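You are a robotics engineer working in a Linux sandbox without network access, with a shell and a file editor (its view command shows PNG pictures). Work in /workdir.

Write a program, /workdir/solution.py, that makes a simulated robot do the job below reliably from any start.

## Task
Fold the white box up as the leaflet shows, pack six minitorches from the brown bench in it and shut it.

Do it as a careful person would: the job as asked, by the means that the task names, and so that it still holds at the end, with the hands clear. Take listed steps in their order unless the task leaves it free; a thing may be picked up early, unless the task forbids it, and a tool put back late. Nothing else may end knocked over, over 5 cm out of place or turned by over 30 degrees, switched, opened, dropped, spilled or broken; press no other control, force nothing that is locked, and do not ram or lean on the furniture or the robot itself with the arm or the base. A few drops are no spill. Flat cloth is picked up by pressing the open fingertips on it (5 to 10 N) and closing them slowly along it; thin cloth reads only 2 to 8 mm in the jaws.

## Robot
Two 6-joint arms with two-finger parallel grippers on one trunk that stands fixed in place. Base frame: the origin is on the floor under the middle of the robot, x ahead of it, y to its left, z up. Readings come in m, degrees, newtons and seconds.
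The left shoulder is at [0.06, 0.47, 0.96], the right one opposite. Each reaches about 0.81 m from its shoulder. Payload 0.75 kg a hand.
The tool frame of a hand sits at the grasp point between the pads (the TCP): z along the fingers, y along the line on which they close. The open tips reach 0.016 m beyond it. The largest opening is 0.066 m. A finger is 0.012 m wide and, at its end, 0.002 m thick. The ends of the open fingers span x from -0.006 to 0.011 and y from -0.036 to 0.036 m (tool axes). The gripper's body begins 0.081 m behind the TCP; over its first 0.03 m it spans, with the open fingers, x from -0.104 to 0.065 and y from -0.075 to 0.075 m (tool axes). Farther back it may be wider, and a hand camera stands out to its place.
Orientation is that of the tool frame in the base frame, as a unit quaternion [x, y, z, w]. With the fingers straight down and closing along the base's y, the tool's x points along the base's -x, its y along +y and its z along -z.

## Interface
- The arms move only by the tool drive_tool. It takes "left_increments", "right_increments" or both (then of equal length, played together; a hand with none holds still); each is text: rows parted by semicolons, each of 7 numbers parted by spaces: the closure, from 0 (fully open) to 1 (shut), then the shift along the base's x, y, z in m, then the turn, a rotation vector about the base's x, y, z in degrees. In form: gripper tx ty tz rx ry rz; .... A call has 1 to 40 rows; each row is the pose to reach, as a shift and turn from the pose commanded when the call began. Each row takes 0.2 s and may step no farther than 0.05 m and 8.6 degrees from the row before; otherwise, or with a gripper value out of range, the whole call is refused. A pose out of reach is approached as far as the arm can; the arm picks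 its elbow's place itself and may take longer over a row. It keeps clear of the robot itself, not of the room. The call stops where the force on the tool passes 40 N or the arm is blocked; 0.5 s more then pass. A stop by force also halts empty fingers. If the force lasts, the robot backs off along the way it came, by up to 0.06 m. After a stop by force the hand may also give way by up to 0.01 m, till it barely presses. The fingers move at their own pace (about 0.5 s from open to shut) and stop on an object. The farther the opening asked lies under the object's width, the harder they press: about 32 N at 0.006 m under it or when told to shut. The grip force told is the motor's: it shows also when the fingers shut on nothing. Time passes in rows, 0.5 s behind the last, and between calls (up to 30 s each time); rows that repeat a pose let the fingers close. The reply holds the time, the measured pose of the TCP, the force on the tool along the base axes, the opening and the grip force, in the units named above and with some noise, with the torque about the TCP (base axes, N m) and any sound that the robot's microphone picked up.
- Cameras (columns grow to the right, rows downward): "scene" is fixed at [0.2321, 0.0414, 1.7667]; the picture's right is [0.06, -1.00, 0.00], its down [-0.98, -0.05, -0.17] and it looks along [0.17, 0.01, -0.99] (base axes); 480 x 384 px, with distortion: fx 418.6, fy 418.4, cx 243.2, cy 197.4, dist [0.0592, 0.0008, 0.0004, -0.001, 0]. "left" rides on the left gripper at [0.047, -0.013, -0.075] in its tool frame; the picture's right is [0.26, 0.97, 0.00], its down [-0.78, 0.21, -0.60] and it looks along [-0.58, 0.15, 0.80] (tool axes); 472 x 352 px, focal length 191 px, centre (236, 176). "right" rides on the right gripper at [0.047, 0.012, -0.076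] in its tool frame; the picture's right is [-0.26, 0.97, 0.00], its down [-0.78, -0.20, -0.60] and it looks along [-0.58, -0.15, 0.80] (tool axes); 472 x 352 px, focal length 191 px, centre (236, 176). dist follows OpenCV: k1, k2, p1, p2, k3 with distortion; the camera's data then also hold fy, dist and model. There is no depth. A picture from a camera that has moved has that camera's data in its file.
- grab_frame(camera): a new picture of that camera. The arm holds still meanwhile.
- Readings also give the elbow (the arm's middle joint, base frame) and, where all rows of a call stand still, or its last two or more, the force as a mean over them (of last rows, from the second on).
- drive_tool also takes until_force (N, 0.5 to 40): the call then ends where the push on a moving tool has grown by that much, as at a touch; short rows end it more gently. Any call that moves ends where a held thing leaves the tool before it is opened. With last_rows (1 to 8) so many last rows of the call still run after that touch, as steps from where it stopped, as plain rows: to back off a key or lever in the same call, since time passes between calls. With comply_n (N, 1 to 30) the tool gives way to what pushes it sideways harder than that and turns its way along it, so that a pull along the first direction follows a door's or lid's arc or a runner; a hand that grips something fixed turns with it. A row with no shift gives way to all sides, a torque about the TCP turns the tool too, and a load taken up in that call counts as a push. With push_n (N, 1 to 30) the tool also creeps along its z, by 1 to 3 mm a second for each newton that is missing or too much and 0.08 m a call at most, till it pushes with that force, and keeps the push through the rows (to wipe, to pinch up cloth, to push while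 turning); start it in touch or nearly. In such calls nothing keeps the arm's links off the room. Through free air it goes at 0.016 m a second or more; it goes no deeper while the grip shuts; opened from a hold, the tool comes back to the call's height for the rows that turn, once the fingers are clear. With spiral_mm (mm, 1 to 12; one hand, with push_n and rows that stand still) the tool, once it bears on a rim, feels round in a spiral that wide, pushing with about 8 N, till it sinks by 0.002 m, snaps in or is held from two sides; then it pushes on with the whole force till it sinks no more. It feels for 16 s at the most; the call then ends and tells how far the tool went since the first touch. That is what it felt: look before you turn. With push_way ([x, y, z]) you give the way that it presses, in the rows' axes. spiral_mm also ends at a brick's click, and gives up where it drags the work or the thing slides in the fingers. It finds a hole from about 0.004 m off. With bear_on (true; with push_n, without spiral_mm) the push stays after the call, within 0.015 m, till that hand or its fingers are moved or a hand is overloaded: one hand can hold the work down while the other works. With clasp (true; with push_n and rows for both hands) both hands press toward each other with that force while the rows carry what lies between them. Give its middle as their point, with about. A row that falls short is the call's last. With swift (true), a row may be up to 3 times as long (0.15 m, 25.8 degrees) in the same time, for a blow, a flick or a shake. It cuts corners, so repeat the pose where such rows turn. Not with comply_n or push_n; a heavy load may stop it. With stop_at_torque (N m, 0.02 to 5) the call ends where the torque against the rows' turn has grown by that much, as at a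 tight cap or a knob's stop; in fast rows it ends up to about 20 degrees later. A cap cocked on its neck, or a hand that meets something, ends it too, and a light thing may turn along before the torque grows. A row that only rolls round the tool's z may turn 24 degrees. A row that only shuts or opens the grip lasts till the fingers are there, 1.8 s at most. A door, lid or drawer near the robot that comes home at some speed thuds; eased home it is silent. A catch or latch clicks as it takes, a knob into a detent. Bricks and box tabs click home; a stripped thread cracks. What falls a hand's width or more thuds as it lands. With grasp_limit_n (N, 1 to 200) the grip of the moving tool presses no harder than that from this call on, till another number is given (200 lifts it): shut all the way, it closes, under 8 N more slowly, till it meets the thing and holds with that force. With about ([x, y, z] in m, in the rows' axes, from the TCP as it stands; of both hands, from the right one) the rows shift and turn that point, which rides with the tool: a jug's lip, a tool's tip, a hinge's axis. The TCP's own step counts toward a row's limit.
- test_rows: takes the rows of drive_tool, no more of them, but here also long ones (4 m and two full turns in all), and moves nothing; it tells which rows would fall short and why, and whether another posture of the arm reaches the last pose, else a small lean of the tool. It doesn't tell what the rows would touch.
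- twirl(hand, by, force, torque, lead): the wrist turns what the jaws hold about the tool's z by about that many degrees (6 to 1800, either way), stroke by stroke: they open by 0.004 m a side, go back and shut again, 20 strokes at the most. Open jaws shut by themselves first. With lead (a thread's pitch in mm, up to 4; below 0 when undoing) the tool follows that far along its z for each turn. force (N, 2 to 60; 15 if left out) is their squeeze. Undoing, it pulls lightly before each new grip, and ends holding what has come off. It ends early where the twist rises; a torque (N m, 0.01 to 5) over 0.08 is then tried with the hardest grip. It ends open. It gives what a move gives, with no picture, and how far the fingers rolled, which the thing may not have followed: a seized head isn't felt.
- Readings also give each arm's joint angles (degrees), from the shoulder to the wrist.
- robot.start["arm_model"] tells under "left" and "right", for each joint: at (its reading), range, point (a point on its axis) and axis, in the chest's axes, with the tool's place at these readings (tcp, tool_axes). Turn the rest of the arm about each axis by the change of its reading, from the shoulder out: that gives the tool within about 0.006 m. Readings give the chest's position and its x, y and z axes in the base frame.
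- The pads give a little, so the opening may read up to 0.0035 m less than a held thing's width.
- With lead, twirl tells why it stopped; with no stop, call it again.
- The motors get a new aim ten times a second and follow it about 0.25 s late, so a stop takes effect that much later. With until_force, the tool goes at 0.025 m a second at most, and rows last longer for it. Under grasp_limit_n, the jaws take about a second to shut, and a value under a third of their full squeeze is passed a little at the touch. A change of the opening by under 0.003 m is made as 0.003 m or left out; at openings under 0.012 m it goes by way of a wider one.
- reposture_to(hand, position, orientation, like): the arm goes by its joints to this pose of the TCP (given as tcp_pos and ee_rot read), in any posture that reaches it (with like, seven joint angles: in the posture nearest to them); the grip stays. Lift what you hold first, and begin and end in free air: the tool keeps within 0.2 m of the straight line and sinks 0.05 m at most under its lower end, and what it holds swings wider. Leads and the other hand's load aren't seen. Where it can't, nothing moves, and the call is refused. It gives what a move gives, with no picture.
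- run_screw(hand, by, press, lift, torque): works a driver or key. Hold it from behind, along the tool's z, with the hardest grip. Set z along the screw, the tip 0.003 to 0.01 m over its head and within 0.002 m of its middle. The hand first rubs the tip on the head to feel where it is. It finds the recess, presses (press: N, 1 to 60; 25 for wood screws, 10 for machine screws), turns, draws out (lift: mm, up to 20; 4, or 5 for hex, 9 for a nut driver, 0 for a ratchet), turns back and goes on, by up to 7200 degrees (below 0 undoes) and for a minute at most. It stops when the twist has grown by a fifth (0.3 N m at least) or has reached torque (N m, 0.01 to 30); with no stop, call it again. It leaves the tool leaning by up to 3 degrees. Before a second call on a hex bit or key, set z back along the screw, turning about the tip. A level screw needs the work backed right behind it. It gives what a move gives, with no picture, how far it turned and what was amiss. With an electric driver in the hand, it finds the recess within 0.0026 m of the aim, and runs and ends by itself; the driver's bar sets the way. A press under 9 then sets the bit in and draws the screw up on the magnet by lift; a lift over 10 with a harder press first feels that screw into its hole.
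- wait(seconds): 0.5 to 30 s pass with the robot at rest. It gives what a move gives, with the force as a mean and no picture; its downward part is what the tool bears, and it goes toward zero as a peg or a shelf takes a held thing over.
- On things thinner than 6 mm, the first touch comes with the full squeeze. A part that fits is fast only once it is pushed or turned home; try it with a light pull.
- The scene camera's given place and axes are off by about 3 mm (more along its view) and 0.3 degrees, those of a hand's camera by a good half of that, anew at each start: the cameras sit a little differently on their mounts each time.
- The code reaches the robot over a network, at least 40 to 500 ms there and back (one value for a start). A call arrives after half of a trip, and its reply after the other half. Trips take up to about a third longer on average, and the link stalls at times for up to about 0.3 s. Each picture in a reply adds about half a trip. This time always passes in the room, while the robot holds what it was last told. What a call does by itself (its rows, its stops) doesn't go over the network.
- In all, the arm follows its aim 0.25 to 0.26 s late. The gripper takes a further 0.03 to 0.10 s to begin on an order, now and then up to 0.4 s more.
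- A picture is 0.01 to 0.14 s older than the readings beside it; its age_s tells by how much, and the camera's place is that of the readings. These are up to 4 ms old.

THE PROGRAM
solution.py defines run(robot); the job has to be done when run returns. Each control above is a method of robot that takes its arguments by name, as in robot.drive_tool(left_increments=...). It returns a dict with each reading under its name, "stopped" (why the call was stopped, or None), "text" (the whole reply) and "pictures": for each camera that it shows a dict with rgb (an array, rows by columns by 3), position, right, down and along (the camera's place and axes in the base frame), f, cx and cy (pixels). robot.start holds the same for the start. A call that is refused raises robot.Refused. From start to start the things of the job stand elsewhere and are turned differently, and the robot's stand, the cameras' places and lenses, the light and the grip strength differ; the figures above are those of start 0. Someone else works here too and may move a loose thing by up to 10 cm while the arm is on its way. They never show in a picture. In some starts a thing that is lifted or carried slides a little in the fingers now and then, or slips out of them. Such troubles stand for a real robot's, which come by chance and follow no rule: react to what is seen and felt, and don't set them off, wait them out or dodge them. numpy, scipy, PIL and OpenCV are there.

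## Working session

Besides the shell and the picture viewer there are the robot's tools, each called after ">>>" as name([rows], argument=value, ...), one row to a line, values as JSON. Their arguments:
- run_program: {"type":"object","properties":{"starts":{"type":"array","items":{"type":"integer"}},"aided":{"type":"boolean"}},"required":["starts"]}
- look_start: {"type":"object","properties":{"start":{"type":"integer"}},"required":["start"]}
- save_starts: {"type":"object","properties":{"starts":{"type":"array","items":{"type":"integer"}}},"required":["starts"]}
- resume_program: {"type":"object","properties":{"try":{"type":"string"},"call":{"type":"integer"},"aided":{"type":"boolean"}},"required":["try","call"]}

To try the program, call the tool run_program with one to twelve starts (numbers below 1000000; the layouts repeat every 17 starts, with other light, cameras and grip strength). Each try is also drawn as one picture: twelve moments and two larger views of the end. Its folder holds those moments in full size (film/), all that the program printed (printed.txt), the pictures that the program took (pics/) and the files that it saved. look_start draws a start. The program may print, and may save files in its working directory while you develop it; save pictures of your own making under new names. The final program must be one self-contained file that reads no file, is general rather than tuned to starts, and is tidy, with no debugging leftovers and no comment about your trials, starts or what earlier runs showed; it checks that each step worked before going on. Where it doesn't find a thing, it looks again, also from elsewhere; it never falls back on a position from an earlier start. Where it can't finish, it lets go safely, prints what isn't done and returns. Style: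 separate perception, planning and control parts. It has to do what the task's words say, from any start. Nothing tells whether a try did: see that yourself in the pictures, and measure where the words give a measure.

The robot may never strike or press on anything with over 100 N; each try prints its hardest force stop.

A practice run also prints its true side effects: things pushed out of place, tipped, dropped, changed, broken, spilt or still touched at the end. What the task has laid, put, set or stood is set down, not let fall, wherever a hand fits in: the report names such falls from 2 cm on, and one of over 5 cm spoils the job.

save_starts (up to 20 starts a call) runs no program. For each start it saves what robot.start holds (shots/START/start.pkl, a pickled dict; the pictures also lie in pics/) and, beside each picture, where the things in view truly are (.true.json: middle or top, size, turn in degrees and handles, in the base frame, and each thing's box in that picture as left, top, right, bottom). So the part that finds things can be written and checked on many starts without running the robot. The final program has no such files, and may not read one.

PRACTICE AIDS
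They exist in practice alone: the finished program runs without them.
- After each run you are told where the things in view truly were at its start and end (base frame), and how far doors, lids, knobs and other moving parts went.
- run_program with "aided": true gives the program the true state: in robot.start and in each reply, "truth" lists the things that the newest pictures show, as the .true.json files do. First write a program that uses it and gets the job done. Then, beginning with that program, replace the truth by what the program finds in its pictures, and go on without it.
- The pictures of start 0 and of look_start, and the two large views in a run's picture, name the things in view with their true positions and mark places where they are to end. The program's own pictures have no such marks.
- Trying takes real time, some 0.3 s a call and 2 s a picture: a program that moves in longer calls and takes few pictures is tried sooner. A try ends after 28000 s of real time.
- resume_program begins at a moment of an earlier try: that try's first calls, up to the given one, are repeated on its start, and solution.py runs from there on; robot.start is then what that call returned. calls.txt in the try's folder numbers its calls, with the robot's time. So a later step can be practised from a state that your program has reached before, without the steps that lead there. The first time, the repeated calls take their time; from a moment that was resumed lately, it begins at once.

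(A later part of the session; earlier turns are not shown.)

```bash
cd /workdir && cat src/c_plan.py
```

```text
# ======================================================================================
# Planning (places are given in millimetres, in a frame that is named with them)
# ======================================================================================

NO_PUSH = np.zeros(3)
DOWN = -UP
SWING = 0
TOP = CARD / MM


class Station:
    """A pose of the tool on its way, with the opening and the push (a force at a point of the tool) wanted there.

    That point goes there in a straight line, by step metres a row; with step SWING the arm goes by its joints.
    """

    def __init__(self, T, gap=None, push=NO_PUSH, point=TIP, step=0.03, dwell=0):
        self.T, self.gap, self.push, self.point, self.step, self.dwell = T, gap, push, point, step, dwell


def station(frame, spot, R, point=TIP / MM, gap=None, push=NO_PUSH, step=30, dwell=0):
    """The station that has a point of the tool at a spot, with the tool's axes R."""
    point = np.asarray(point, float) * MM
    return Station(frame @ pose(np.asarray(spot, float) * MM - R @ point, R), None if gap is None else gap * MM,
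                   np.asarray(push, float), point, step * MM, dwell)


def raised(T, millimetres, gap=None, step=30):
    return Station(pose(UP * millimetres * MM) @ T, None if gap is None else gap * MM, step=step * MM)


def hand_axes(heading, lean=0.0, tilt=0.0, flip=1):
    """Tool axes with the fingers down and closing along a heading (degrees from x).

    The fingertips then swing toward that heading by lean, and to its left by tilt; flip turns the tool half round.
    """
    R = axes([sin(lean) * cos(tilt), sin(tilt), -cos(lean) * cos(tilt)], flip * np.array([cos(lean), 0, sin(lean)]))
    return turn(UP, heading) @ R


def low_corner(R):
    """The x, in the tool's frame, of the lower end of a fingertip."""
    return np.interp(R[2, 0], [-0.05, 0.05], [7.4, -2.6])


def rim_points(frames, but=()):
    return np.concatenate([carry(frames[name], PANELS[name].rim[::3]) for name in PANELS if name not in but])


def body_points(bodies, spacing=0.02):
    return np.concatenate([carry(frame, solid.skin(spacing)) for solid, frame in bodies])


def clearance(bodies, points):
    """The least distance of placed solids from the bench, the trunk and the given points."""
    x, _, z = body_points(bodies).T
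    least = min(z.min() - BENCH, np.maximum(x - TRUNK_FRONT, z - TRUNK_TOP).min())
    return min([least] + [solid.distance(carry(inverse(frame), points)).min() for solid, frame in bodies])


def room_along(chain, stations):
    """The least room of the joints at the stations; below zero where the wrist would have to roll past its end."""
    path = [chain.joints(s.T) for s in stations]
    room = min(map(joint_room, path))
    return room if room < 0 or np.abs(np.diff(np.array(path)[:, 5])).max(initial=0) < np.pi else -1.0


def worth(belief, side, stations, points):
    """How much room the stations leave to the joints, and to the hand's body among the points."""
    joints = min(room_along(belief.chains[side], stations), 0.25)
    if joints < 0.04:
        return -np.inf
    room = min([0.03] + [clearance(hand_bodies(s.T, 0)[2:], points) for s in stations])
    return joints / 0.25 + 2 * room / 0.03 if room > 2 * MM else -np.inf


def choose(belief, side, options, stations_of, points, cost=lambda option: 0.0):
    """The option that is worth most beyond its cost; the points to keep clear of may depend on it."""
    worths = [worth(belief, side, stations_of(option), points(option) if callable(points) else points) - cost(option) for option in options]
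    if max(worths) == -np.inf:
        raise Trouble("the %s hand finds no way to its work" % side)
    return options[int(np.argmax(worths))]


def lifted(chain, T, height):
    """A pose raised to a height, and drawn toward the shoulder as far as the arm's reach demands."""
    rise, inward = UP * max(height - T[2, 3], 0), unit((chain.shoulder - T[:3, 3]) * [1, 1, 0])
    tries = (pose(rise + inward * pull) @ T for pull in (0, 0.02, 0.04, 0.07, 0.1, 0.14))
    return next((U for U in tries if joint_room(chain.joints(U)) > 0.06), T)


def airway(belief, side, q, gap, end, points):
    """Stations that lead through free air to the end, no higher than it takes to clear the points."""
    chain, start, ways = belief.chains[side], belief.tool(side, q), []
    if joint_room(belief.joints(side, end.T)) < 0:
        raise Trouble("the %s hand cannot reach %s" % (side, np.round(end.T[:3, 3], 3)))

    def room(T):
        return clearance(hand_bodies(T, max(gap, end.gap or 0)), points)

    enough = min(0.03, room(start) - 3 * MM, room(end.T) - 3 * MM)
    for height in BENCH + np.array([0, 0.14, 0.2, 0.26, 0.32]):
        poses = [lifted(chain, T, height) for T in (start, end.T) if T[2, 3] < height - 0.01] + [end.T]
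        path = [q] + [belief.joints(side, T) for T in poses]
        if min(map(joint_room, path[1:])) >= 0:
            least = min(room(belief.tool(side, a + (b - a) * share)) for a, b in zip(path, path[1:]) for share in np.arange(1, 12) / 12)
            ways.append((least, [Station(T, end.gap, step=SWING) for T in poses]))
            if least > enough:
                break
    return max(ways, key=lambda way: way[0])[1]


def gaze(spot, toward, lean=0.0):
    """The station of an upright open hand whose camera looks down and toward a heading."""
    return Station(pose(spot, hand_axes(toward + 90, 0, -lean)), OPEN_GAP, step=SWING)


class Lever:
    """Raises a flat side wall with one hand: a fingertip stands by the crease, the other pad takes the free edge."""

    WIDTH = 48.1
    INSET = 8.0
    STROKE = 42.0

    def __init__(self, name, along, tilt, flip):
        panel = PANELS[name]
        self.name, self.tilt, self.flip = name, tilt, flip
        across = np.abs(panel.axis) * along * MM
        self.local = pose(panel.hinge * [1, 1, 0] + across, turn(UP, np.degrees(np.arctan2(*panel.outward[1::-1]))))

    def at(self, box, lean, span, press=0.0, height=0.0, inset=INSET, gap=None, **pace):
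        """The pivot finger's tip by the crease, the other finger span away, the hand leaning inward."""
        R = hand_axes(0, lean, self.tilt, self.flip)
        return station(box @ self.local, (-inset - 2, 0, TOP + height), R, (low_corner(R), -self.flip * (span / 2 + 2.2), 16),
                       span if gap is None else gap, DOWN * press, **pace)

    def at_edge(self, box, degrees, beyond, height, press=0.0, **pace):
        """The outer finger's tip beyond the edge of the panel as it stands, the pivot finger a little over the card."""
        R, gap = hand_axes(0, -7, self.tilt, self.flip), self.span(degrees) + 5 * (degrees >= 8)
        return station(box @ self.local, (self.WIDTH * cos(degrees) + beyond, 0, height), R,
                       (low_corner(R), self.flip * (gap / 2 + 0.2), 16), gap, DOWN * press, **pace)

    def span(self, degrees):
        return self.INSET + self.WIDTH * cos(degrees)

    def level(self):
        """The lean at which the outer finger touches the bench while the pivot finger stands on the card."""
        return -np.degrees(np.arcsin(TOP / self.span(0)))

    def extremes(self, box):
        return [self.at_edge(box, 0, 5, 75), self.at_edge(box, 0, 5, 0), self.at(box, self.STROKE, self.span(0)),
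                self.at(box, 0, 3), self.at(box, 33, 3)]


def pinching(frame, spot, way, flip, tilt=0.0, **how):
    """The station that has a panel between the pads: the tips at a spot of the flat blank, pointing along a way."""
    return station(frame, (*spot, TOP / 2), turn(UP, tilt) @ axes([*way, 0], [0, 0, flip]), **how)


def shifted(s, millimetres, gap=None, step=30):
    return Station(pose(np.asarray(millimetres, float) * MM) @ s.T, None if gap is None else gap * MM, step=step * MM)


def wall_grip(box, name, along, flip, **how):
    """The station that has a side wall, upright, between the pads."""
    outward = PANELS[name].outward[0]
    return pinching(unfold({name: 90}, box)[name], (outward * 114, along), (-outward, 0), flip, **how)


def tipped(box, degrees, over="near side"):
    """The box tipped over the foot of one wall."""
    edge = pose(PANELS[over].hinge * [1, 1, 0])
    return box @ edge @ pose(R=turn(PANELS[over].axis, -degrees)) @ inverse(edge)


class Roller:
    """Raises the front wall from below its free edge and rolls the inner wall over, with the leading finger of a hand."""

    ALONG = -175.0

    def __init__(self, across, tilt, flip):
        self.across, self.tilt, self.flip = across, tilt, flip

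    def axes(self, lean):
        """The upright hand tilts along the wall for reach, the leaning one the other way so that the wrist stays bent."""
        return hand_axes(90, lean, np.interp(lean, [0, 10, 26, 42], [self.tilt, 0.7 * self.tilt, 4, 8]), self.flip)

    def spot(self, front, curl, along, tip=0.0):
        """Where a point on the inner wall's outer face is, in the frame of the level box; the ridge bends first."""
        ridge = np.interp(curl, [0, 20, 100, 180], [0, 11, 88, 90])
        frame = unfold({"front": front, "ridge": ridge, "inner": curl - ridge}, tipped(np.eye(4), tip))["inner"]
        return carry(frame, np.array([np.interp(front, [40, 91], [35, self.across]), along, 0]) * MM) / MM

    def under(self, box, front, curl=0.0, tip=0.0, shift=(0, 0, 0), force=0.0, **how):
        """The free edge lies on the back of the shut fingers."""
        reach, lean = np.interp(front, [0, 40], [23, 16]), np.interp(front, [0, 25], [48, 56])
        return station(box, self.spot(front, curl, -189, tip) + shift, self.axes(lean),
                       (2.4, self.flip * (2.2 + 0.42 * reach), 16 - reach), 0, box[:3, :3] @ [0, 0.8, 0.6] * force, **how)

    def over(self, box, front, curl, lean, gap, force, **how):
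        """The leading fingertip pushes on the inner wall."""
        R, push = self.axes(lean), box[:3, :3] @ [0, sin(front + curl) * (curl < 120), cos(min(front + curl, 230))] * force
        return station(box, self.spot(front, curl, self.ALONG), R,
                       (low_corner(R), self.flip * (gap / 2 + np.interp(curl, [70, 110], [2.2, 0.2])), 16), gap, push, 8, **how)

    def fork(self, box, height, gap, back=-88.0, lean=0.0, force=0.0, **how):
        """The fingers stand astride the rolled wall, the trailing one at its back."""
        R = self.axes(lean)
        return station(box, (self.across, back, height), R, (low_corner(R), -self.flip * gap / 2, 16), gap, DOWN * force, 8, **how)

    def pinch(self, box, height, lean=0.0, force=0.0, gap=0, **how):
        """The fingers are round the rolled wall."""
        R = self.axes(lean)
        return station(box, (self.across, -83.5, height), R, (low_corner(R), 0, 16), gap, DOWN * force, 8, **how)


def front_grip(box, across, tilt, flip, height=14, **how):
    """The station that has the rolled front wall between the pads."""
    return station(box, (across, -83.2, height), hand_axes(90, 0, tilt, flip), **how)


def outside(angles, name, along, height=0.0):
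    """The point on the outer face of a panel, or that much off it, on the middle line of the blank."""
    return carry(unfold(angles)[name], np.array([0, along, -height]) * MM) / MM


def under_flap(box, tilt, flip, back, lid=0.0, along=318, height=0.0, **how):
    """The open fingers lie astride the flap, the lower tip on its outer face."""
    R, gap = hand_axes(-90, np.clip(90 - back - lid, -10, 40), tilt, flip), np.interp(back, [55, 85], [66, 30])
    return station(box, outside({"back": back, "lid": lid}, "flap", along) + UP * height, R, (2.4, -flip * gap / 2, 16), gap, **how)


def wing_grip(name, box, angles, tilt, flip, **how):
    side = PANELS[name].outward[0]
    return pinching(unfold(angles, box)[name], (side * 130, 269), (0, -1), flip, -side * tilt, **how)


def flap_grip(box, angles, tilt, flip, **how):
    """The station that has the flap between the pads; the further it is bent, the lower the lid is drawn, for reach."""
    drawn = {name: np.interp(angles["flap"], [70, 130], [angles[name], end]) for name, end in (("back", 35), ("lid", 0))}
    return pinching(unfold({**angles, **drawn}, box)["flap"], (0, 312), (0, -1), flip, tilt, **how)


def drawn_back(s, millimetres, gap=None, step=30):
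    return shifted(s, -s.T[:3, 2] * millimetres, gap, step)


def horn(box, flip, reach, lift, gap, **how):
    """The leaning hand is hooked over the rolled wall; its leading finger reaches that far past the inner rim."""
    return station(box, (0, -78.5, 51 + lift), hand_axes(90, 38, 0, flip), (2.4, flip * gap / 2, 16 - reach), gap, **how)


def on_lid(box, flip, back, lid, along, height=0.0, **how):
    """The shut fingertips are on the outside of the lid, along from its crease."""
    R = hand_axes(90, np.interp(back + lid, [45, 100, 140], [-76, -54, -42]), 0, flip)
    return station(box, outside({"back": back, "lid": lid}, "lid", 134.7 + along, height), R, (2.4, -flip * 1.2, 16), 0, **how)


def behind_lid(box, flip, slack, height, lean, gap, **how):
    """One fingertip is behind the upright back wall, the other on the half-shut lid."""
    return station(box, (0, 87.85 + slack, height), hand_axes(90, -lean, 0, flip), (2.4, flip * gap / 2, 16), gap, **how)


def near_edge(box, flip, lid, lean, gap, inset=20.0, height=0.0, **how):
    """The leading fingertip is on the lid, inset from the flap's crease."""
    return station(box, outside({"back": 90, "lid": lid}, "lid", 298 - inset, height), hand_axes(90, lean, 0, flip),
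                   (2.4, flip * gap / 2, 16), gap, **how)


def round_edge(box, flip, lid, flap, down, **how):
    """The leading fingertip is on the lid, the other one on the flap, down from its crease."""
    angles = {"back": 90, "lid": lid, "flap": flap}
    _, ahead, above = outside(angles, "lid", 278) - outside(angles, "flap", 298 + down)
    return near_edge(box, flip, lid, np.degrees(np.arctan2(above, ahead)), np.hypot(ahead, above), **how)


PLACES = [pose([x * MM, y * MM, CARD]) for y in (44, 3, -38) for x in (41, -41)]
HALF_TURN = pose(R=turn(UP, 180))
HOVER = 55


def torch_grip(torch, tilt, flip, lean, height=0.0, **how):
    """The station that has a lying torch between the pads, or that much above it."""
    R = hand_axes(90, lean, tilt, flip)
    return station(torch, (0, 0, 5.5 + 0.25 * abs(lean) + height), R, (low_corner(R), 0, 16), **how)


def torch_grips(belief, side, torch, points, gap):
    """For each way of holding a torch that lies so (tilt, flip), the best lean of the hand and what it is worth."""
    best = {}
    for tilt, flip, lean in itertools.product((0, -15, 15, -30, 30, -38, 38, -44, 44), (1, -1), (0, -7, 7, -14, 14)):
        grip = torch_grip(torch, tilt, flip, lean)
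        value = worth(belief, side, [grip, raised(grip.T, HOVER + 10)], points) - abs(tilt) / 50 - abs(lean) / 14
        if value > -np.inf:
            room = min(solid.distance(carry(inverse(frame), points)).min() for solid, frame in hand_bodies(grip.T, gap * MM)[:2])
            value += min(room / (3 * MM) - 1, 0)
            if room > -3 * MM and value > best.get((tilt, flip), (-np.inf,))[0]:
                best[tilt, flip] = value, lean
    return best


def plan_transfer(belief, side, torch, targets, points):
    """The best way for a hand to lay a torch on one of the targets: (hold, lean at the start, target, lean there), or None."""
    takes, found = torch_grips(belief, side, torch, points, 44), []
    for target in [T @ turned for T in targets for turned in (np.eye(4), HALF_TURN) if takes]:
        for hold, (value, lean) in torch_grips(belief, side, target, points, 36).items():
            if hold in takes:
                start, end = torch_grip(torch, *hold, takes[hold][1], HOVER).T, torch_grip(target, *hold, lean, HOVER).T
                if room_along(belief.chains[side], [Station(blend(start, end, share)) for share in np.linspace(0, 1, 7)]) > 0.03:
                    found.append((value + takes[hold][0] - angle_between(start, end) / 200, (hold, takes[hold][1], target, lean)))
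    return max(found, key=lambda entry: entry[0])[1] if found else None


def torch_points(torches):
    return body_points([(TORCH, T) for T in torches], 8 * MM) if torches else np.zeros((0, 3))


def is_free(spot, points, margins):
    """Whether no point lies within the margins (along, across) of a torch's place."""
    return (np.abs(carry(inverse(spot), points)[:, :2]) > margins).any(1).all()


def free_spots(xs, ys, points):
    """Places on the bench where there is room for a torch and the fingers round it."""
    spots = [lying(x, y, np.radians(yaw)) for y in ys for x in xs for yaw in (0, 30, -30)]
    return [T for T in spots if is_free(T, points, [0.05, 0.042])]


def is_near(A, B, distance, degrees):
    """Whether two torches, which are the same either way round, lie alike."""
    return np.linalg.norm((A - B)[:2, 3]) < distance and abs(A[:3, 0] @ B[:3, 0]) > cos(degrees)
```

```bash
cd /workdir && cat src/d_ctl.py
```

```text
# ======================================================================================
# Control
# ======================================================================================

STIFFNESS = np.array([75.0, 230.0, 225.0, 60.0, 58.0, 20.0])
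LEAST_GAP_CHANGE = 3.2 * MM


def servo_lag(chain, q):
    """By how much each joint's command must lead it: against its weight, and against its friction."""
    lever = chain.levers(q)
    sag = [0, 0.04 + lever[1] @ [0.22, -1.69, -1.18], -0.42, -2.2 * lever[3, 2], 0.05 - 1.8 * lever[4, 2], 0.05]
    rub = [0.22, 0.16 + 0.48 * abs(lever[1].sum()), 0.2 + 0.38 * abs(lever[2].sum()), 0.12, 0.1, 0.28]
    return np.radians(sag), np.radians(rub)


class Arm:
    """What has been asked of one arm: the joint readings wanted, and the command that should bring them."""

    def __init__(self, side, start):
        self.side = side
        self.chain = Chain(side, start)
        self.q = read_joints(self.chain, start, side)
        self.gap = start[side + "_finger_gap"]
        self.asked_gap = OPEN_GAP
        self.restart()

    def restart(self, command=None):
        """Begin anew from a known command, or from one that is guessed to hold the arm where it is."""
        self.adrift = command is None
        self.command = self.chain.tool(self.q + 0.75 * servo_lag(self.chain, self.q)[0]) if self.adrift else command
        self.goal = self.q.copy()
        self.push, self.point = NO_PUSH, TIP
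        self.strain, self.slide, self.trim = np.zeros((3, 6))

    def holding(self):
        """The row that keeps the arm as it is meant to be."""
        return self.goal, self.asked_gap, self.push, self.point

    def lead(self, q, push, point):
        """The pose to command next, so that the joints come to read q while a point of the tool pushes."""
        strain = self.chain.jacobian(q).T @ np.r_[push, cross(self.chain.tool(q)[:3, :3] @ point, push)] / STIFFNESS
        self.slide = np.clip(self.slide + (q - self.goal + strain - self.strain) / np.radians(0.04), -1, 1)
        self.trim *= np.exp(-np.abs(q - self.goal).sum() / 0.3)
        self.goal, self.push, self.point, self.strain = q, push, point, strain
        sag, rub = servo_lag(self.chain, q)
        return self.chain.tool(q + strain + sag + rub * self.slide + self.trim)

    def correct(self):
        """Lean the command against the error that is left."""
        error = self.goal - self.q
        off = np.abs(error) > np.radians([0.06, 0.06, 0.08, 0.15, 0.15, 0.4])
        back = off & (np.sign(error) != np.sign(self.slide))
        self.trim += np.where(back, 0.6, 0.9) * error * off
        self.slide = np.where(back, 0.7 * np.sign(error), self.slide)

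    def spell(self, rows, final):
        """The text of drive_tool for rows of (joint readings, gap, push, its point)."""
        origin, lines = self.command, []
        for q, gap, push, point in rows:
            if abs(gap - self.asked_gap) > LEAST_GAP_CHANGE or gap == final:
                self.asked_gap = gap
            self.command = self.lead(q, push, point)
            row = [1 - np.clip(self.asked_gap / OPEN_GAP, 0, 1), *(self.command[:3, 3] - origin[:3, 3]),
                   *np.degrees(rotvec(self.command[:3, :3] @ origin[:3, :3].T))]
            lines.append(" ".join("%.6f" % v for v in row))
        return ";".join(lines)


class Rig:
    """The robot with its belief: moves in true poses and takes pictures."""

    def __init__(self, robot):
        self.robot = robot
        self.reply = robot.start
        self.arms = {side: Arm(side, robot.start) for side in HANDS}
        self.belief = Belief({side: arm.chain for side, arm in self.arms.items()})
        self.troubles = (Trouble, robot.Refused)

    def _take(self, reply):
        self.reply = reply
        for side, arm in self.arms.items():
            arm.q = read_joints(arm.chain, reply, side)
            arm.gap = reply[side + "_finger_gap"]

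    def q(self):
        return {side: arm.q for side, arm in self.arms.items()}

    def gaps(self):
        return {side: arm.gap for side, arm in self.arms.items()}

    def squeeze(self, side):
        return self.reply[side + "_grasp_force"]

    def force(self, side):
        return np.array(self.reply[side + "_wrist_force"])

    def tool(self, side):
        return self.belief.tool(side, self.arms[side].q)

    def aimed(self, side):
        return self.belief.tool(side, self.arms[side].goal)

    def error(self, side):
        return carry(self.tool(side), TIP) - carry(self.aimed(side), TIP)

    def picture(self, camera):
        return View(camera, self.robot.grab_frame(camera=camera)["pictures"][camera])

    def anchor(self, side, T):
        """Go by the joints to a read pose, which makes the arm's command known."""
        self._take(self.robot.reposture_to(hand=side, position=T[:3, 3].tolist(),
                                           orientation=Rotation.from_matrix(T[:3, :3]).as_quat().tolist()))
        self.arms[side].restart(T)

    def solve(self, side, T):
        q = self.belief.joints(side, T)
        if joint_room(q) < 0:
            raise Trouble("the %s hand cannot reach %s" % (side, np.round(T[:3, 3], 3)))
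        return q

    def _swing(self, side, q, end):
        """Joint readings along a straight line in joint space, easing into its end."""
        path = [self.arms[side].chain.tool(q + (end - q) * share) for share in np.linspace(0, 1, 13)]
        pace = max(max(np.linalg.norm(B[:3, 3] - A[:3, 3]) / 0.036, angle_between(A, B) / 6.8) for A, B in zip(path, path[1:]))
        count = int(np.ceil(12 * pace + 1e-3))
        return [q + (end - q) * share for share in np.r_[np.arange(1, count) / count, 1 - 0.3 / count, 1]]

    @staticmethod
    def _rows_needed(last, station):
        A, B = last.T @ pose(station.point), station.T @ pose(station.point)
        opening = 0 if None in (last.gap, station.gap) else abs(station.gap - last.gap)
        return int(np.ceil(max(np.linalg.norm(B[:3, 3] - A[:3, 3]) / station.step, angle_between(A, B) / 6.5,
                               np.linalg.norm(station.push - last.push) / 7, opening / 0.013, 1e-3)))

    def _line(self, side, last, station, count):
        """Joint readings that lead the station's point of the tool to it in a straight line."""
        A, B = last.T @ pose(station.point), station.T @ pose(station.point)
        return [self.solve(side, blend(A, B, k / count) @ pose(-station.point)) for k in range(1, count + 1)]

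    def _present(self, side):
        return Station(self.aimed(side), self.arms[side].asked_gap, self.arms[side].push)

    def track(self, side, stations, counts=None):
        last, q, rows = self._present(side), self.arms[side].goal, []
        for n, station in enumerate(stations):
            gap = last.gap if station.gap is None else station.gap
            if station.step == SWING:
                path = self._swing(side, q, self.solve(side, station.T))
            else:
                path = self._line(side, last, station, counts[n] if counts else self._rows_needed(last, station))
            for k, q in enumerate(path + path[-1:] * station.dwell, 1):
                left = max(1 - k / len(path), 0)
                rows.append((q, gap + (last.gap - gap) * left, station.push + (last.push - station.push) * left, station.point))
            last = Station(station.T, gap, station.push)
        return rows

    def play(self, tracks, unbroken=False, **options):
        """Run rows for one hand or for both; a call that ends as a held thing leaves is taken up again, unless unbroken."""
        count = max(len(rows) for rows in tracks.values())
        tracks = {side: rows + rows[-1:] * (count - len(rows)) for side, rows in tracks.items()}
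        first = 0
        while first < count:
            last = min(first + 40, count)
            texts = {side + "_increments": self.arms[side].spell(rows[first:last], rows[-1][1]) for side, rows in tracks.items()}
            self._take(self.robot.drive_tool(**texts, **options))
            stop = self.reply["stopped"] or ""
            if stop or "out of reach" in self.reply["text"]:
                for side, arm in self.arms.items():
                    tracks.setdefault(side, [arm.holding()] * count)
                    arm.restart()
                if "left the tool" not in stop:
                    raise Trouble("a move was cut short (%s)" % (stop or "out of reach"))
                if unbroken:
                    return
                last = first + int(re.search(r"row (\d+)", stop).group(1)) - 1
            first = last

    def move(self, left=None, right=None, **options):
        for side, way in zip(HANDS, (left, right)):
            if way and way[0].step == SWING and self.arms[side].adrift:
                self.anchor(side, self.arms[side].command)
        self.play({side: self.track(side, way) for side, way in zip(HANDS, (left, right)) if way}, **options)

    def duet(self, left, right, **options):
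        """Both hands pass their stations pair by pair."""
        ways = dict(zip(HANDS, (left, right)))
        counts = np.max([list(map(self._rows_needed, [self._present(side), *way], way)) for side, way in ways.items()], 0)
        self.play({side: self.track(side, way, list(counts)) for side, way in ways.items()}, **options)

    def go(self, side, *stations, **options):
        self.move(**{side: stations}, **options)

    def settle(self, *sides, within=1.0 * MM, tries=2):
        """In free air, bring the fingertips to where they are aimed."""
        for _ in range(tries):
            off = [side for side in sides if np.linalg.norm(self.error(side)) > within]
            if not off:
                return
            for side in off:
                self.arms[side].correct()
            self.play({side: [(self.arms[side].goal, self.arms[side].asked_gap, NO_PUSH, TIP)] for side in off})
```

```bash
cd /workdir && sed -n 1,400p src/e_job.py
```

```text
# ======================================================================================
# The job
# ======================================================================================

PARK = {side: gaze([0.26, 0.52 * sign, 1.05], 0) for side, sign in zip(HANDS, (1, -1))}
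BOX_LOOKOUTS = [("left", gaze([0.29, 0.2, 1.03], 0)), ("scene", None), ("left", gaze([0.38, 0.33, 1.12], -90, 6)),
                ("right", gaze([0.32, -0.08, 1.03], 90, 6))]
TORCH_LOOKOUTS = [("scene", None), ("right", gaze([0.4, -0.25, 1.09], 90, 6)), ("right", gaze([0.32, -0.13, 1.1], 0, 6)),
                  ("left", gaze([0.3, 0.16, 1.08], -45, 6))]
EAR_PLACE, ROLL_PLACE = lying(0.385, 0.23, 0), lying(0.335, 0.12, 0)
SIDES = ("near side", "far side")
TORCHES = 6
TRIES = 4


class Skills:
    """What all parts of the job share: looking for the box, getting about, letting go and trying again."""

    def __init__(self, rig):
        self.rig, self.belief = rig, rig.belief
        self.poor_views = []

    def box(self):
        return self.belief.box()

    def obstacles(self, side, but=()):
        other = other_hand(side)
        arm = self.rig.arms[other]
        return np.concatenate([rim_points(self.belief.frames(), but),
                               body_points(arm_bodies(arm.chain, arm.q, self.rig.tool(other), arm.gap)[:7])])

    def fly(self, side, end):
        arm = self.rig.arms[side]
        if np.abs(self.rig.solve(side, end.T) - arm.goal).max() > 0.02 or end.gap not in (None, arm.asked_gap):
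            self.rig.go(side, *airway(self.belief, side, arm.goal, arm.gap, end, self.obstacles(side)))

    def view_from(self, camera, lookout):
        """A picture from a lookout, with what other hands there are out of the way."""
        for side in HANDS:
            if side != camera:
                self.fly(side, PARK[side])
        if lookout:
            self.fly(camera, lookout)
        return self.rig.picture(camera)

    def begin(self):
        rig, start = self.rig, self.rig.robot.start
        for side in HANDS:
            self.belief.mounts[side] = find_mount(View(side, start["pictures"][side]))
            rig.anchor(side, PARK[side].T)
        self.belief.place_box(EAR_PLACE)
        lookouts = sorted(BOX_LOOKOUTS, key=lambda lookout: lookout[0] != "scene")
        if not any(self.belief.search(self.view_from(*lookout), rig.q(), rig.gaps(), 180) for lookout in lookouts):
            raise Trouble("the box is not to be seen")
        self.belief.follow(self.view_from(*BOX_LOOKOUTS[-1]), rig.q(), rig.gaps())
        self.survey()

    def survey(self):
        """Find the box, from one lookout after another; gives the picture that showed it."""
        rig, belief = self.rig, self.belief
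        for lookout in BOX_LOOKOUTS * 2:
            view = self.view_from(*lookout)
            if belief.follow(view, rig.q(), rig.gaps()) or belief.search(view, rig.q(), rig.gaps(), 60):
                return view
        raise Trouble("the box is not to be seen")

    def sight(self, side):
        """Make sure with a hand's camera of where the box is; from a view that has failed before, the last survey counts."""
        rig, q = self.rig, self.rig.arms[side].q
        if any(self.belief.follow(rig.picture(side), rig.q(), rig.gaps()) for _ in range(2)):
            return
        if not any(np.abs(q - poor).max() < 0.15 for poor in self.poor_views):
            self.poor_views.append(q)
            raise Trouble("the box is not where it was")

    def approach(self, side, way):
        """Fly to the first of the stations that way() gives and look; gives the stations as they then are."""
        for _ in range(3):
            first = way()[0]
            self.fly(side, first)
            self.sight(side)
            stations = way()
            if np.linalg.norm((stations[0].T - first.T)[:3, 3]) < 0.012:
                break
        return stations

    def check_grip(self, side, what, least=1.0, most=7.0):
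        if not least < self.rig.arms[side].gap / MM < most:
            raise Trouble("the %s hand does not hold the %s" % (side, what))

    def release(self, side, gap=30, away=80):
        """Ease off, open and draw the hand back along its fingers."""
        here = Station(self.rig.aimed(side))
        self.rig.go(side, here, drawn_back(here, 0, gap), drawn_back(here, away))
        self.belief.loosen_box(3 * MM)

    def back_off(self):
        """Let go of everything, whatever the hands were at."""
        for side in HANDS[::-1]:
            for away in (70, 30, 0) if self.rig.tool(side)[2, 3] < BENCH + 0.25 else ():
                try:
                    self.release(side, min(self.rig.arms[side].gap / MM + 18, 66), away)
                    break
                except self.rig.troubles:
                    continue
        self.belief.loosen_box(0.01)

    def carry_out(self, what, act, is_done):
        """Do a step and check it; after a mishap, let go, look and try again."""
        for _ in range(TRIES):
            try:
                act()
                self.survey()
                if is_done():
                    return
                print("Not yet done: %s." % what)
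            except self.rig.troubles as trouble:
                print("A mishap (%s): %s." % (what, trouble))
                self.back_off()
                self.survey()
        raise Trouble("it did not work in %d tries" % TRIES)

    def follow_grip(self, side, box, held):
        """The box is where the hand has taken it; it was at box when the hand was at held."""
        T = self.rig.tool(side) @ inverse(held) @ box
        yaw = np.arctan2(T[1, 0] - T[0, 1], T[0, 0] + T[1, 1])
        spot = carry(self.rig.tool(side), TIP) - _about_z(yaw) @ carry(inverse(box) @ held, TIP)
        self.belief.place_box(lying(spot[0], spot[1], yaw), 3 * MM)

    def take_side(self, names, places, goal):
        """Take a side wall with the left hand, so that it can go on to the goal; gives that grip, by the box's pose."""
        name, along, flip = choose(self.belief, "left", list(itertools.product(names, places, (1, -1))),
                                   lambda option: [wall_grip(box, *option) for box in (self.box(), goal)], self.obstacles("left"),
                                   lambda option: 0.5 * wall_grip(goal, *option).T[1, 0])

        def grip(box, **how):
            return wall_grip(box, name, along, flip, **how)

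        def way():
            box = self.box()
            out = box[:3, :3] @ PANELS[name].outward * np.clip((90 - self.belief.angle(name)) / 2, 0, 12)
            gap = 30 + 2.2 * np.linalg.norm(out)
            return [shifted(grip(box), out + 70 * UP, gap), shifted(grip(box), out), grip(box, gap=14), grip(box, gap=0, dwell=2)]

        self.rig.go("left", *self.approach("left", way), grasp_limit_n=30)
        self.tell("side held")  #dev
        self.check_grip("left", name)
        return grip

    def bring_box(self, goal):
        """Slide the box to where the work on it is within reach, unless it is there."""
        for _ in range(3):
            off = inverse(goal) @ self.box()
            if np.linalg.norm(off[:2, 3]) < 0.014 and abs(heading(off)) < np.radians(5):
                return
            grip = self.take_side([name for name in SIDES if self.belief.angle(name) > 50], (0, 35, -35), goal)
            self.rig.go("left", raised(grip(self.box()).T, 2), raised(grip(goal).T, 2, step=15), grip(goal, dwell=1))
            self.belief.place_box(goal, 8 * MM)
            self.release("left", 36)
            self.survey()


class Folding(Skills):
    """The steps of the leaflet, up to the open box."""

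    EARS = {"front": (126, 114, 140, 78), "back": (130, 123, 165, 89)}
    ROLLED = {"front": 89.7, "ridge": 89.7, "inner": 89.7}

    # ---- side walls

    def flat_sides(self):
        return [name for name in SIDES if self.belief.angle(name) < 56]

    def plan_lever(self, names):
        levers = [Lever(*option) for option in itertools.product(names, (-30, 0, 30, 55), (0, -12, 12, -24, 24), (1, -1))]
        return choose(self.belief, "left", levers, lambda lever: lever.extremes(self.box()), self.obstacles("left"),
                      lambda lever: abs(lever.tilt) / 30 + 10 * (lever.name == "far side"))

    def stroke(self, lever, rest):
        """Pinch a wall's edge and lean with it; gives False, with the pinch kept, where the edge slides up by itself."""
        rig, flat, span = self.rig, rest < 8, lever.span(rest)
        rig.go("left", lever.at_edge(self.box(), rest, 5, 14), lever.at_edge(self.box(), rest, 5, 4, step=5))
        rig.settle("left")
        if flat:
            rig.go("left", lever.at_edge(self.box(), rest, 5, 0, 3, step=3), lever.at_edge(self.box(), rest, -3.5, 0, 3, step=3))
            self.belief.shift_box(-3.5 * MM * (self.box() @ lever.local)[:3, 0])
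        box, lean = self.box(), lever.level() if flat else 1
        rig.go("left", lever.at(box, lean, span + 5 * (not flat), 20, step=3), lever.at(box, lean, span - 2, 20, gap=span - 11, dwell=3),
               grasp_limit_n=9)
        self.tell("pinched")  #dev
        if rest > 22 and rig.squeeze("left") < 5:
            return False
        press = 20 + np.clip(0.8 * (22 - rig.force("left")[2]), -3, 10)
        gap = rig.arms["left"].gap / MM
        leans = np.r_[lean, lean + 1.5, np.linspace(lean + 4, lever.STROKE, 9)]
        way = [lever.at(box, degrees, gap - 0.3 * k, press, inset=lever.INSET - (span - 2 - gap).clip(0, 5), gap=max(span - 14.3 - 3.3 * k, 5))
               for k, degrees in enumerate(leans)]
        way[-1].dwell = 20
        rig.go("left", *way, unbroken=True)
        self.tell("stroke")  #dev
        gap = max(rig.arms["left"].gap / MM + 4, 30)
        rig.go("left", lever.at(box, 24, gap, 8), lever.at(box, 24, gap, height=5), lever.at(box, 20, 66, height=8),
               lever.at(box, 0, 66, height=45))
        self.belief.loosen_box(4 * MM)
        return True

    def crease(self, name):
        """Fold a flat side wall up and past upright, so that it stays up; ends holding it."""
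        rig, belief = self.rig, self.belief
        for _ in range(8):
            lever = self.plan_lever([name])
            self.approach("left", lambda: [raised(lever.at_edge(self.box(), 0, 5, 75).T, 0, 66)])
            rest = max(belief.angle(name), 0)
            belief.suspect(*[{name: degrees} for degrees in (20, 0, 40, 62)])
            if self.stroke(lever, rest):
                continue
            box = self.box()
            rig.go("left", lever.at(box, 0, lever.span(rest) - 13, 12), lever.at(box, 0, 8, 9, inset=2),
                   lever.at(box, 0, 3, 5, inset=1.5, gap=0, dwell=3), grasp_limit_n=20)
            self.tell("closed")  #dev
            if 1.2 * MM < rig.arms["left"].gap < 7 * MM:
                rig.go("left", lever.at(box, 34, 3, 4, 0.5, 2, gap=0, dwell=20))
                self.tell("overbent")  #dev
                belief.expect({name: 67}, 4)
                return lever
            self.leave_side(lever)
        raise Trouble("the %s does not come up" % name)

    def leave_side(self, lever):
        box = self.box()
        self.rig.go("left", lever.at(box, 0, 3, 0, 0.5, 1.5, gap=0), lever.at(box, 0, 12, 0, 3, 2), lever.at(box, 0, 34, 0, 6, 2),
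                    lever.at(box, 0, 40, 0, 25, 4), lever.at(box, 0, 40, 0, 80, 4))
        self.belief.loosen_box(3 * MM)

    def fold_sides(self):
        """The first wall is folded where the box lies; by it the box is taken to where the next one is within reach."""
        def place(flat):
            return pose([0.02 * (flat == ["near side"]), 0, 0]) @ EAR_PLACE

        for _ in self.flat_sides():
            flat = self.flat_sides()
            if len(flat) == 1:
                self.bring_box(place(flat))
            lever = self.crease(self.plan_lever(flat).name)
            start, goal = self.box(), place(self.flat_sides())
            self.rig.go("left", lever.at(start, 0, 3, 0, 0.5, 1.5, gap=0), lever.at(start, 0, 3, 0, 3, 1.5, gap=0),
                        lever.at(goal, 0, 3, 0, 3, 1.5, gap=0, step=15), lever.at(goal, 0, 3, 0, 0.5, 1.5, gap=0, dwell=1))
            self.belief.place_box(goal, 5 * MM)
            self.leave_side(lever)
            self.survey()

    # ---- ears

    def hold_down(self, spot, R):
        """Stations that press shut fingers on the card."""
        drop = -((np.vstack([finger_corners(0, sign) for sign in (1, -1)]) - TIP) @ R.T)[:, 2].min() / MM
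        return [station(self.box(), (*spot, TOP + drop + height), R, gap=0, push=DOWN * press, step=step)
                for height, press, step in ((80, 0, 30), (12, 0, 30), (0, 0, 5), (0, 12, 5))]

    def ear_way(self, name, flip):
        """Stations that take an ear by its top, turn it in past square and leave it."""
        box, (sx, sy) = self.box(), np.sign(PANELS[name].outline[0])
        height, along, most, rest = self.EARS[name.split()[1]]
        now, out = int(max(self.belief.angle(name), 0)), sx * box[:3, 0]

        def at(degrees, **how):
            frame = unfold({PANELS[name].parent: 90, name: degrees}, box)[name]
            return pinching(frame, (sx * height, sy * along), (-sx, 0), flip, **how)

        return ([shifted(at(now), 12 * out + 70 * UP, 56), shifted(at(now), 12 * out), at(now, gap=14), at(now, gap=0, dwell=2)],
                [at(degrees) for degrees in range(now + 20, most, 20)] + [at(most, dwell=12)],
                [*[at(degrees) for degrees in range(most - 20, rest + 10, -20)], at(rest + 4), shifted(at(rest + 2), 2 * out, 26),
                 shifted(at(rest + 2), 6 * out + 60 * UP)])

    def fold_ear(self, name):
        rig, belief = self.rig, self.belief
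        self.bring_box(EAR_PLACE)
        flip = max((1, -1), key=lambda flip: room_along(belief.chains["left"], sum(self.ear_way(name, flip), [])))
        swept = body_points([body for s in self.ear_way(name, flip)[1] for body in hand_bodies(s.T, 0)])
        spot = (65 if name.startswith("near") else -60, -172)
        R = choose(belief, "right", [hand_axes(0, *option) for option in itertools.product((-12, 0, 12), (28, 35), (1, -1))],
                   lambda R: self.hold_down(spot, R)[2:3], swept)
        rig.go("right", *self.approach("right", lambda: self.hold_down(spot, R)))
        self.tell("held")  #dev
        rig.go("left", *self.approach("left", lambda: self.ear_way(name, flip)[0]), grasp_limit_n=20)
        self.tell("took " + name)  #dev
        self.check_grip("left", name)
        _, bend, leave = self.ear_way(name, flip)
        belief.suspect(*[{name: degrees} for degrees in (0, 30, 55, 80)])
        rig.go("left", *bend)
        self.tell("bent")  #dev
        self.check_grip("left", name)
        rig.go("left", *leave)
        belief.expect({name: self.EARS[name.split()[1]][-1]}, 4)
        self.release("right", None, 60)

    # ---- front wall

    def is_rolled(self):
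        return all(abs(self.belief.angle(name) - 90) < 12 for name in ("front", "ridge"))

    def fold_front(self):
        if self.is_rolled():
            return
        rig, belief, flat = self.rig, self.belief, self.belief.angle("front") < 35
        self.bring_box(EAR_PLACE if flat else ROLL_PLACE)
        grip = self.take_side(["far side"], [35], ROLL_PLACE)
        start = self.box()
        rollers = [Roller(*option) for option in itertools.product((-10, 5, 20), (-8, -16, -24), (1, -1))]
        walls = rim_points(unfold({"near side": 90, "far side": 90, **self.ROLLED}, ROLL_PLACE))
        roller = choose(belief, "right", rollers,
                        lambda roller: [roller.under(start, 0, 0, 22), roller.fork(ROLL_PLACE, 6, 44, -92, 4), roller.fork(ROLL_PLACE, 6, 9, lean=4)],
                        np.vstack([walls, body_points(hand_bodies(grip(ROLL_PLACE).T, 0))]), lambda roller: abs(roller.tilt) / 60)
        if flat:
            self.raise_front(grip, roller)
        else:
            rig.go("left", grip(start, push=[0, -2, -14]))
            self.fly("right", roller.under(start, 25, 15, shift=(0, -20, 0)))
        belief.suspect({"front": 50, "ridge": 50, "inner": 45}, {"front": 50, "ridge": 45, "inner": 10},
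                       {"front": 80, "ridge": 60, "inner": 50}, self.ROLLED)
        self.roll_front(roller)
        self.fly("right", PARK["right"])
        self.release("left")

    def raise_front(self, grip, roller):
        """Tip the box to get a finger under the inner wall, and take it along to where that is rolled."""
        rig, start, goal = self.rig, self.box(), ROLL_PLACE
        self.fly("right", roller.under(start, 0, 0, 22, (0, -25, 50)))
        rig.move(left=[grip(tipped(start, 22), step=12)], right=[roller.under(start, 0, 0, 22, (0, -25, -5))])
        self.tell("lifted")  #dev
        self.check_grip("left", "far side")
        self.belief.suspect(*[{"front": front, "ridge": front / 3, "inner": front / 3} for front in (0, 18)])
        rig.go("right", roller.under(start, 0, 0, 22, (0, 0, -5), step=8), roller.under(start, 7, 6, 22, force=1, step=8))
        steps = ((start, 16, 10, 15), (start, 26, 13, 8), (start, 36, 15, 1), (goal, 36, 15, 1))
        rig.duet([grip(tipped(box, tip), step=12, push=-1.5 * box[:3, 1]) for box, _, _, tip in steps],
                 [roller.under(box, front, curl, tip, force=2, step=12) for box, front, curl, tip in steps])
        rig.go("left", grip(goal, push=[0, -2, 0]), grip(goal, push=[0, -2, -14]))
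        self.follow_grip("left", goal, grip(goal).T)
        self.tell("raised")  #dev
        self.check_grip("left", "far side")

    def roll_front(self, roller):
        """Roll the inner wall over the ears and down inside; a rocking finger lets the ears spring home."""
        rig, box = self.rig, self.box()
        rig.go("right", *[roller.over(box, front, 18, lean, 0, 2) for front, lean in ((50, 54), (64, 50), (78, 45), (91, 40))],
               *[roller.over(box, 91, curl, lean, 52, 3) for curl, lean in ((30, 34), (45, 28), (60, 23), (75, 18), (90, 14))])
        self.tell("swept")  #dev
        for _ in range(4):
            rig.go("right", *[roller.over(box, 91, curl, 12, 50, force, dwell=1) for curl, force in ((100, 4), (85, 2)) * 8])
            self.tell("dithered")  #dev
            rig.go("right", roller.fork(box, 36, 46, -94, 8, 3), roller.fork(box, 24, 43, -93, 6, 4, dwell=3))
            self.tell("astride")  #dev
            if rig.error("right")[2] < 9 * MM:
                break
        else:
            raise Trouble("the inner wall is jammed on an ear")
        rig.go("right", roller.fork(box, 14, 42, -92, 4, 3), roller.fork(box, 6, 42, -91, 4, 2, dwell=2))
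        rig.go("right", *[roller.fork(box, 6, gap, -88.5, 5, dwell=1) for gap in (32, 22, 14)], roller.pinch(box, 6, 6, dwell=3),
               grasp_limit_n=200)
        self.tell("pinched")  #dev
        self.check_grip("right", "rolled wall", 6, 14)
        for _ in range(4):
            rig.go("right", roller.pinch(box, 6, 0, 12, dwell=1), roller.pinch(box, 6), roller.pinch(box, 6, gap=15, dwell=1),
                   roller.pinch(box, 22, 3, gap=15))
            heard = rig.reply["text"]
            rig.go("right", roller.pinch(box, 22, 3, dwell=4), roller.pinch(box, 18, 0, 22, dwell=1), roller.pinch(box, 8, -3, 22),
                   grasp_limit_n=14)
            self.tell("slid")  #dev
            if "click" in heard + rig.reply["text"]:
                self.belief.expect(self.ROLLED, 4)
                break
        rig.go("right", roller.pinch(box, 6))
        self.belief.shift_box(box[:3, 1] * np.clip(rig.error("right") @ box[:3, 1], -4 * MM, 4 * MM))
        self.release("right", 30, 70)
        self.press_ridge()
        self.belief.expect({name: 89.7 for name in (*SIDES, "near front ear", "far front ear")}, 5)

    def press_ridge(self):
        rig, box = self.rig, self.box()

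        def way(option):
            return [station(box, (0, -82.5, height), hand_axes(0, *option), gap=0, push=DOWN * press, step=step, dwell=dwell)
                    for height, press, step, dwell in ((80, 0, SWING, 0), (62, 0, 8, 0), (53, 22, 4, 10), (53, 0, 4, 0), (80, 0, 30, 0))]

        stations = way(choose(self.belief, "right", list(itertools.product((8, 16, 24, 32), (0,), (1, -1))), way, self.obstacles("right"),
                              lambda option: option[0] / 30))
        rig.go("right", *stations[:2])
        rig.settle("right")
        rig.go("right", *stations[2:])

    # ---- lid, wings and flap

    def take_front(self):
        """Take the rolled wall with the right hand; gives that grip, by the box's pose."""
        self.belief.expect({name: 89.7 for name in (*self.ROLLED, *SIDES, "near front ear", "far front ear")}, 0.01)
        self.bring_box(ROLL_PLACE)
        option = choose(self.belief, "right", list(itertools.product((-10, -40), (-10, -20, -30), (1, -1))),
                        lambda option: [front_grip(self.box(), *option)], self.obstacles("right"),
```

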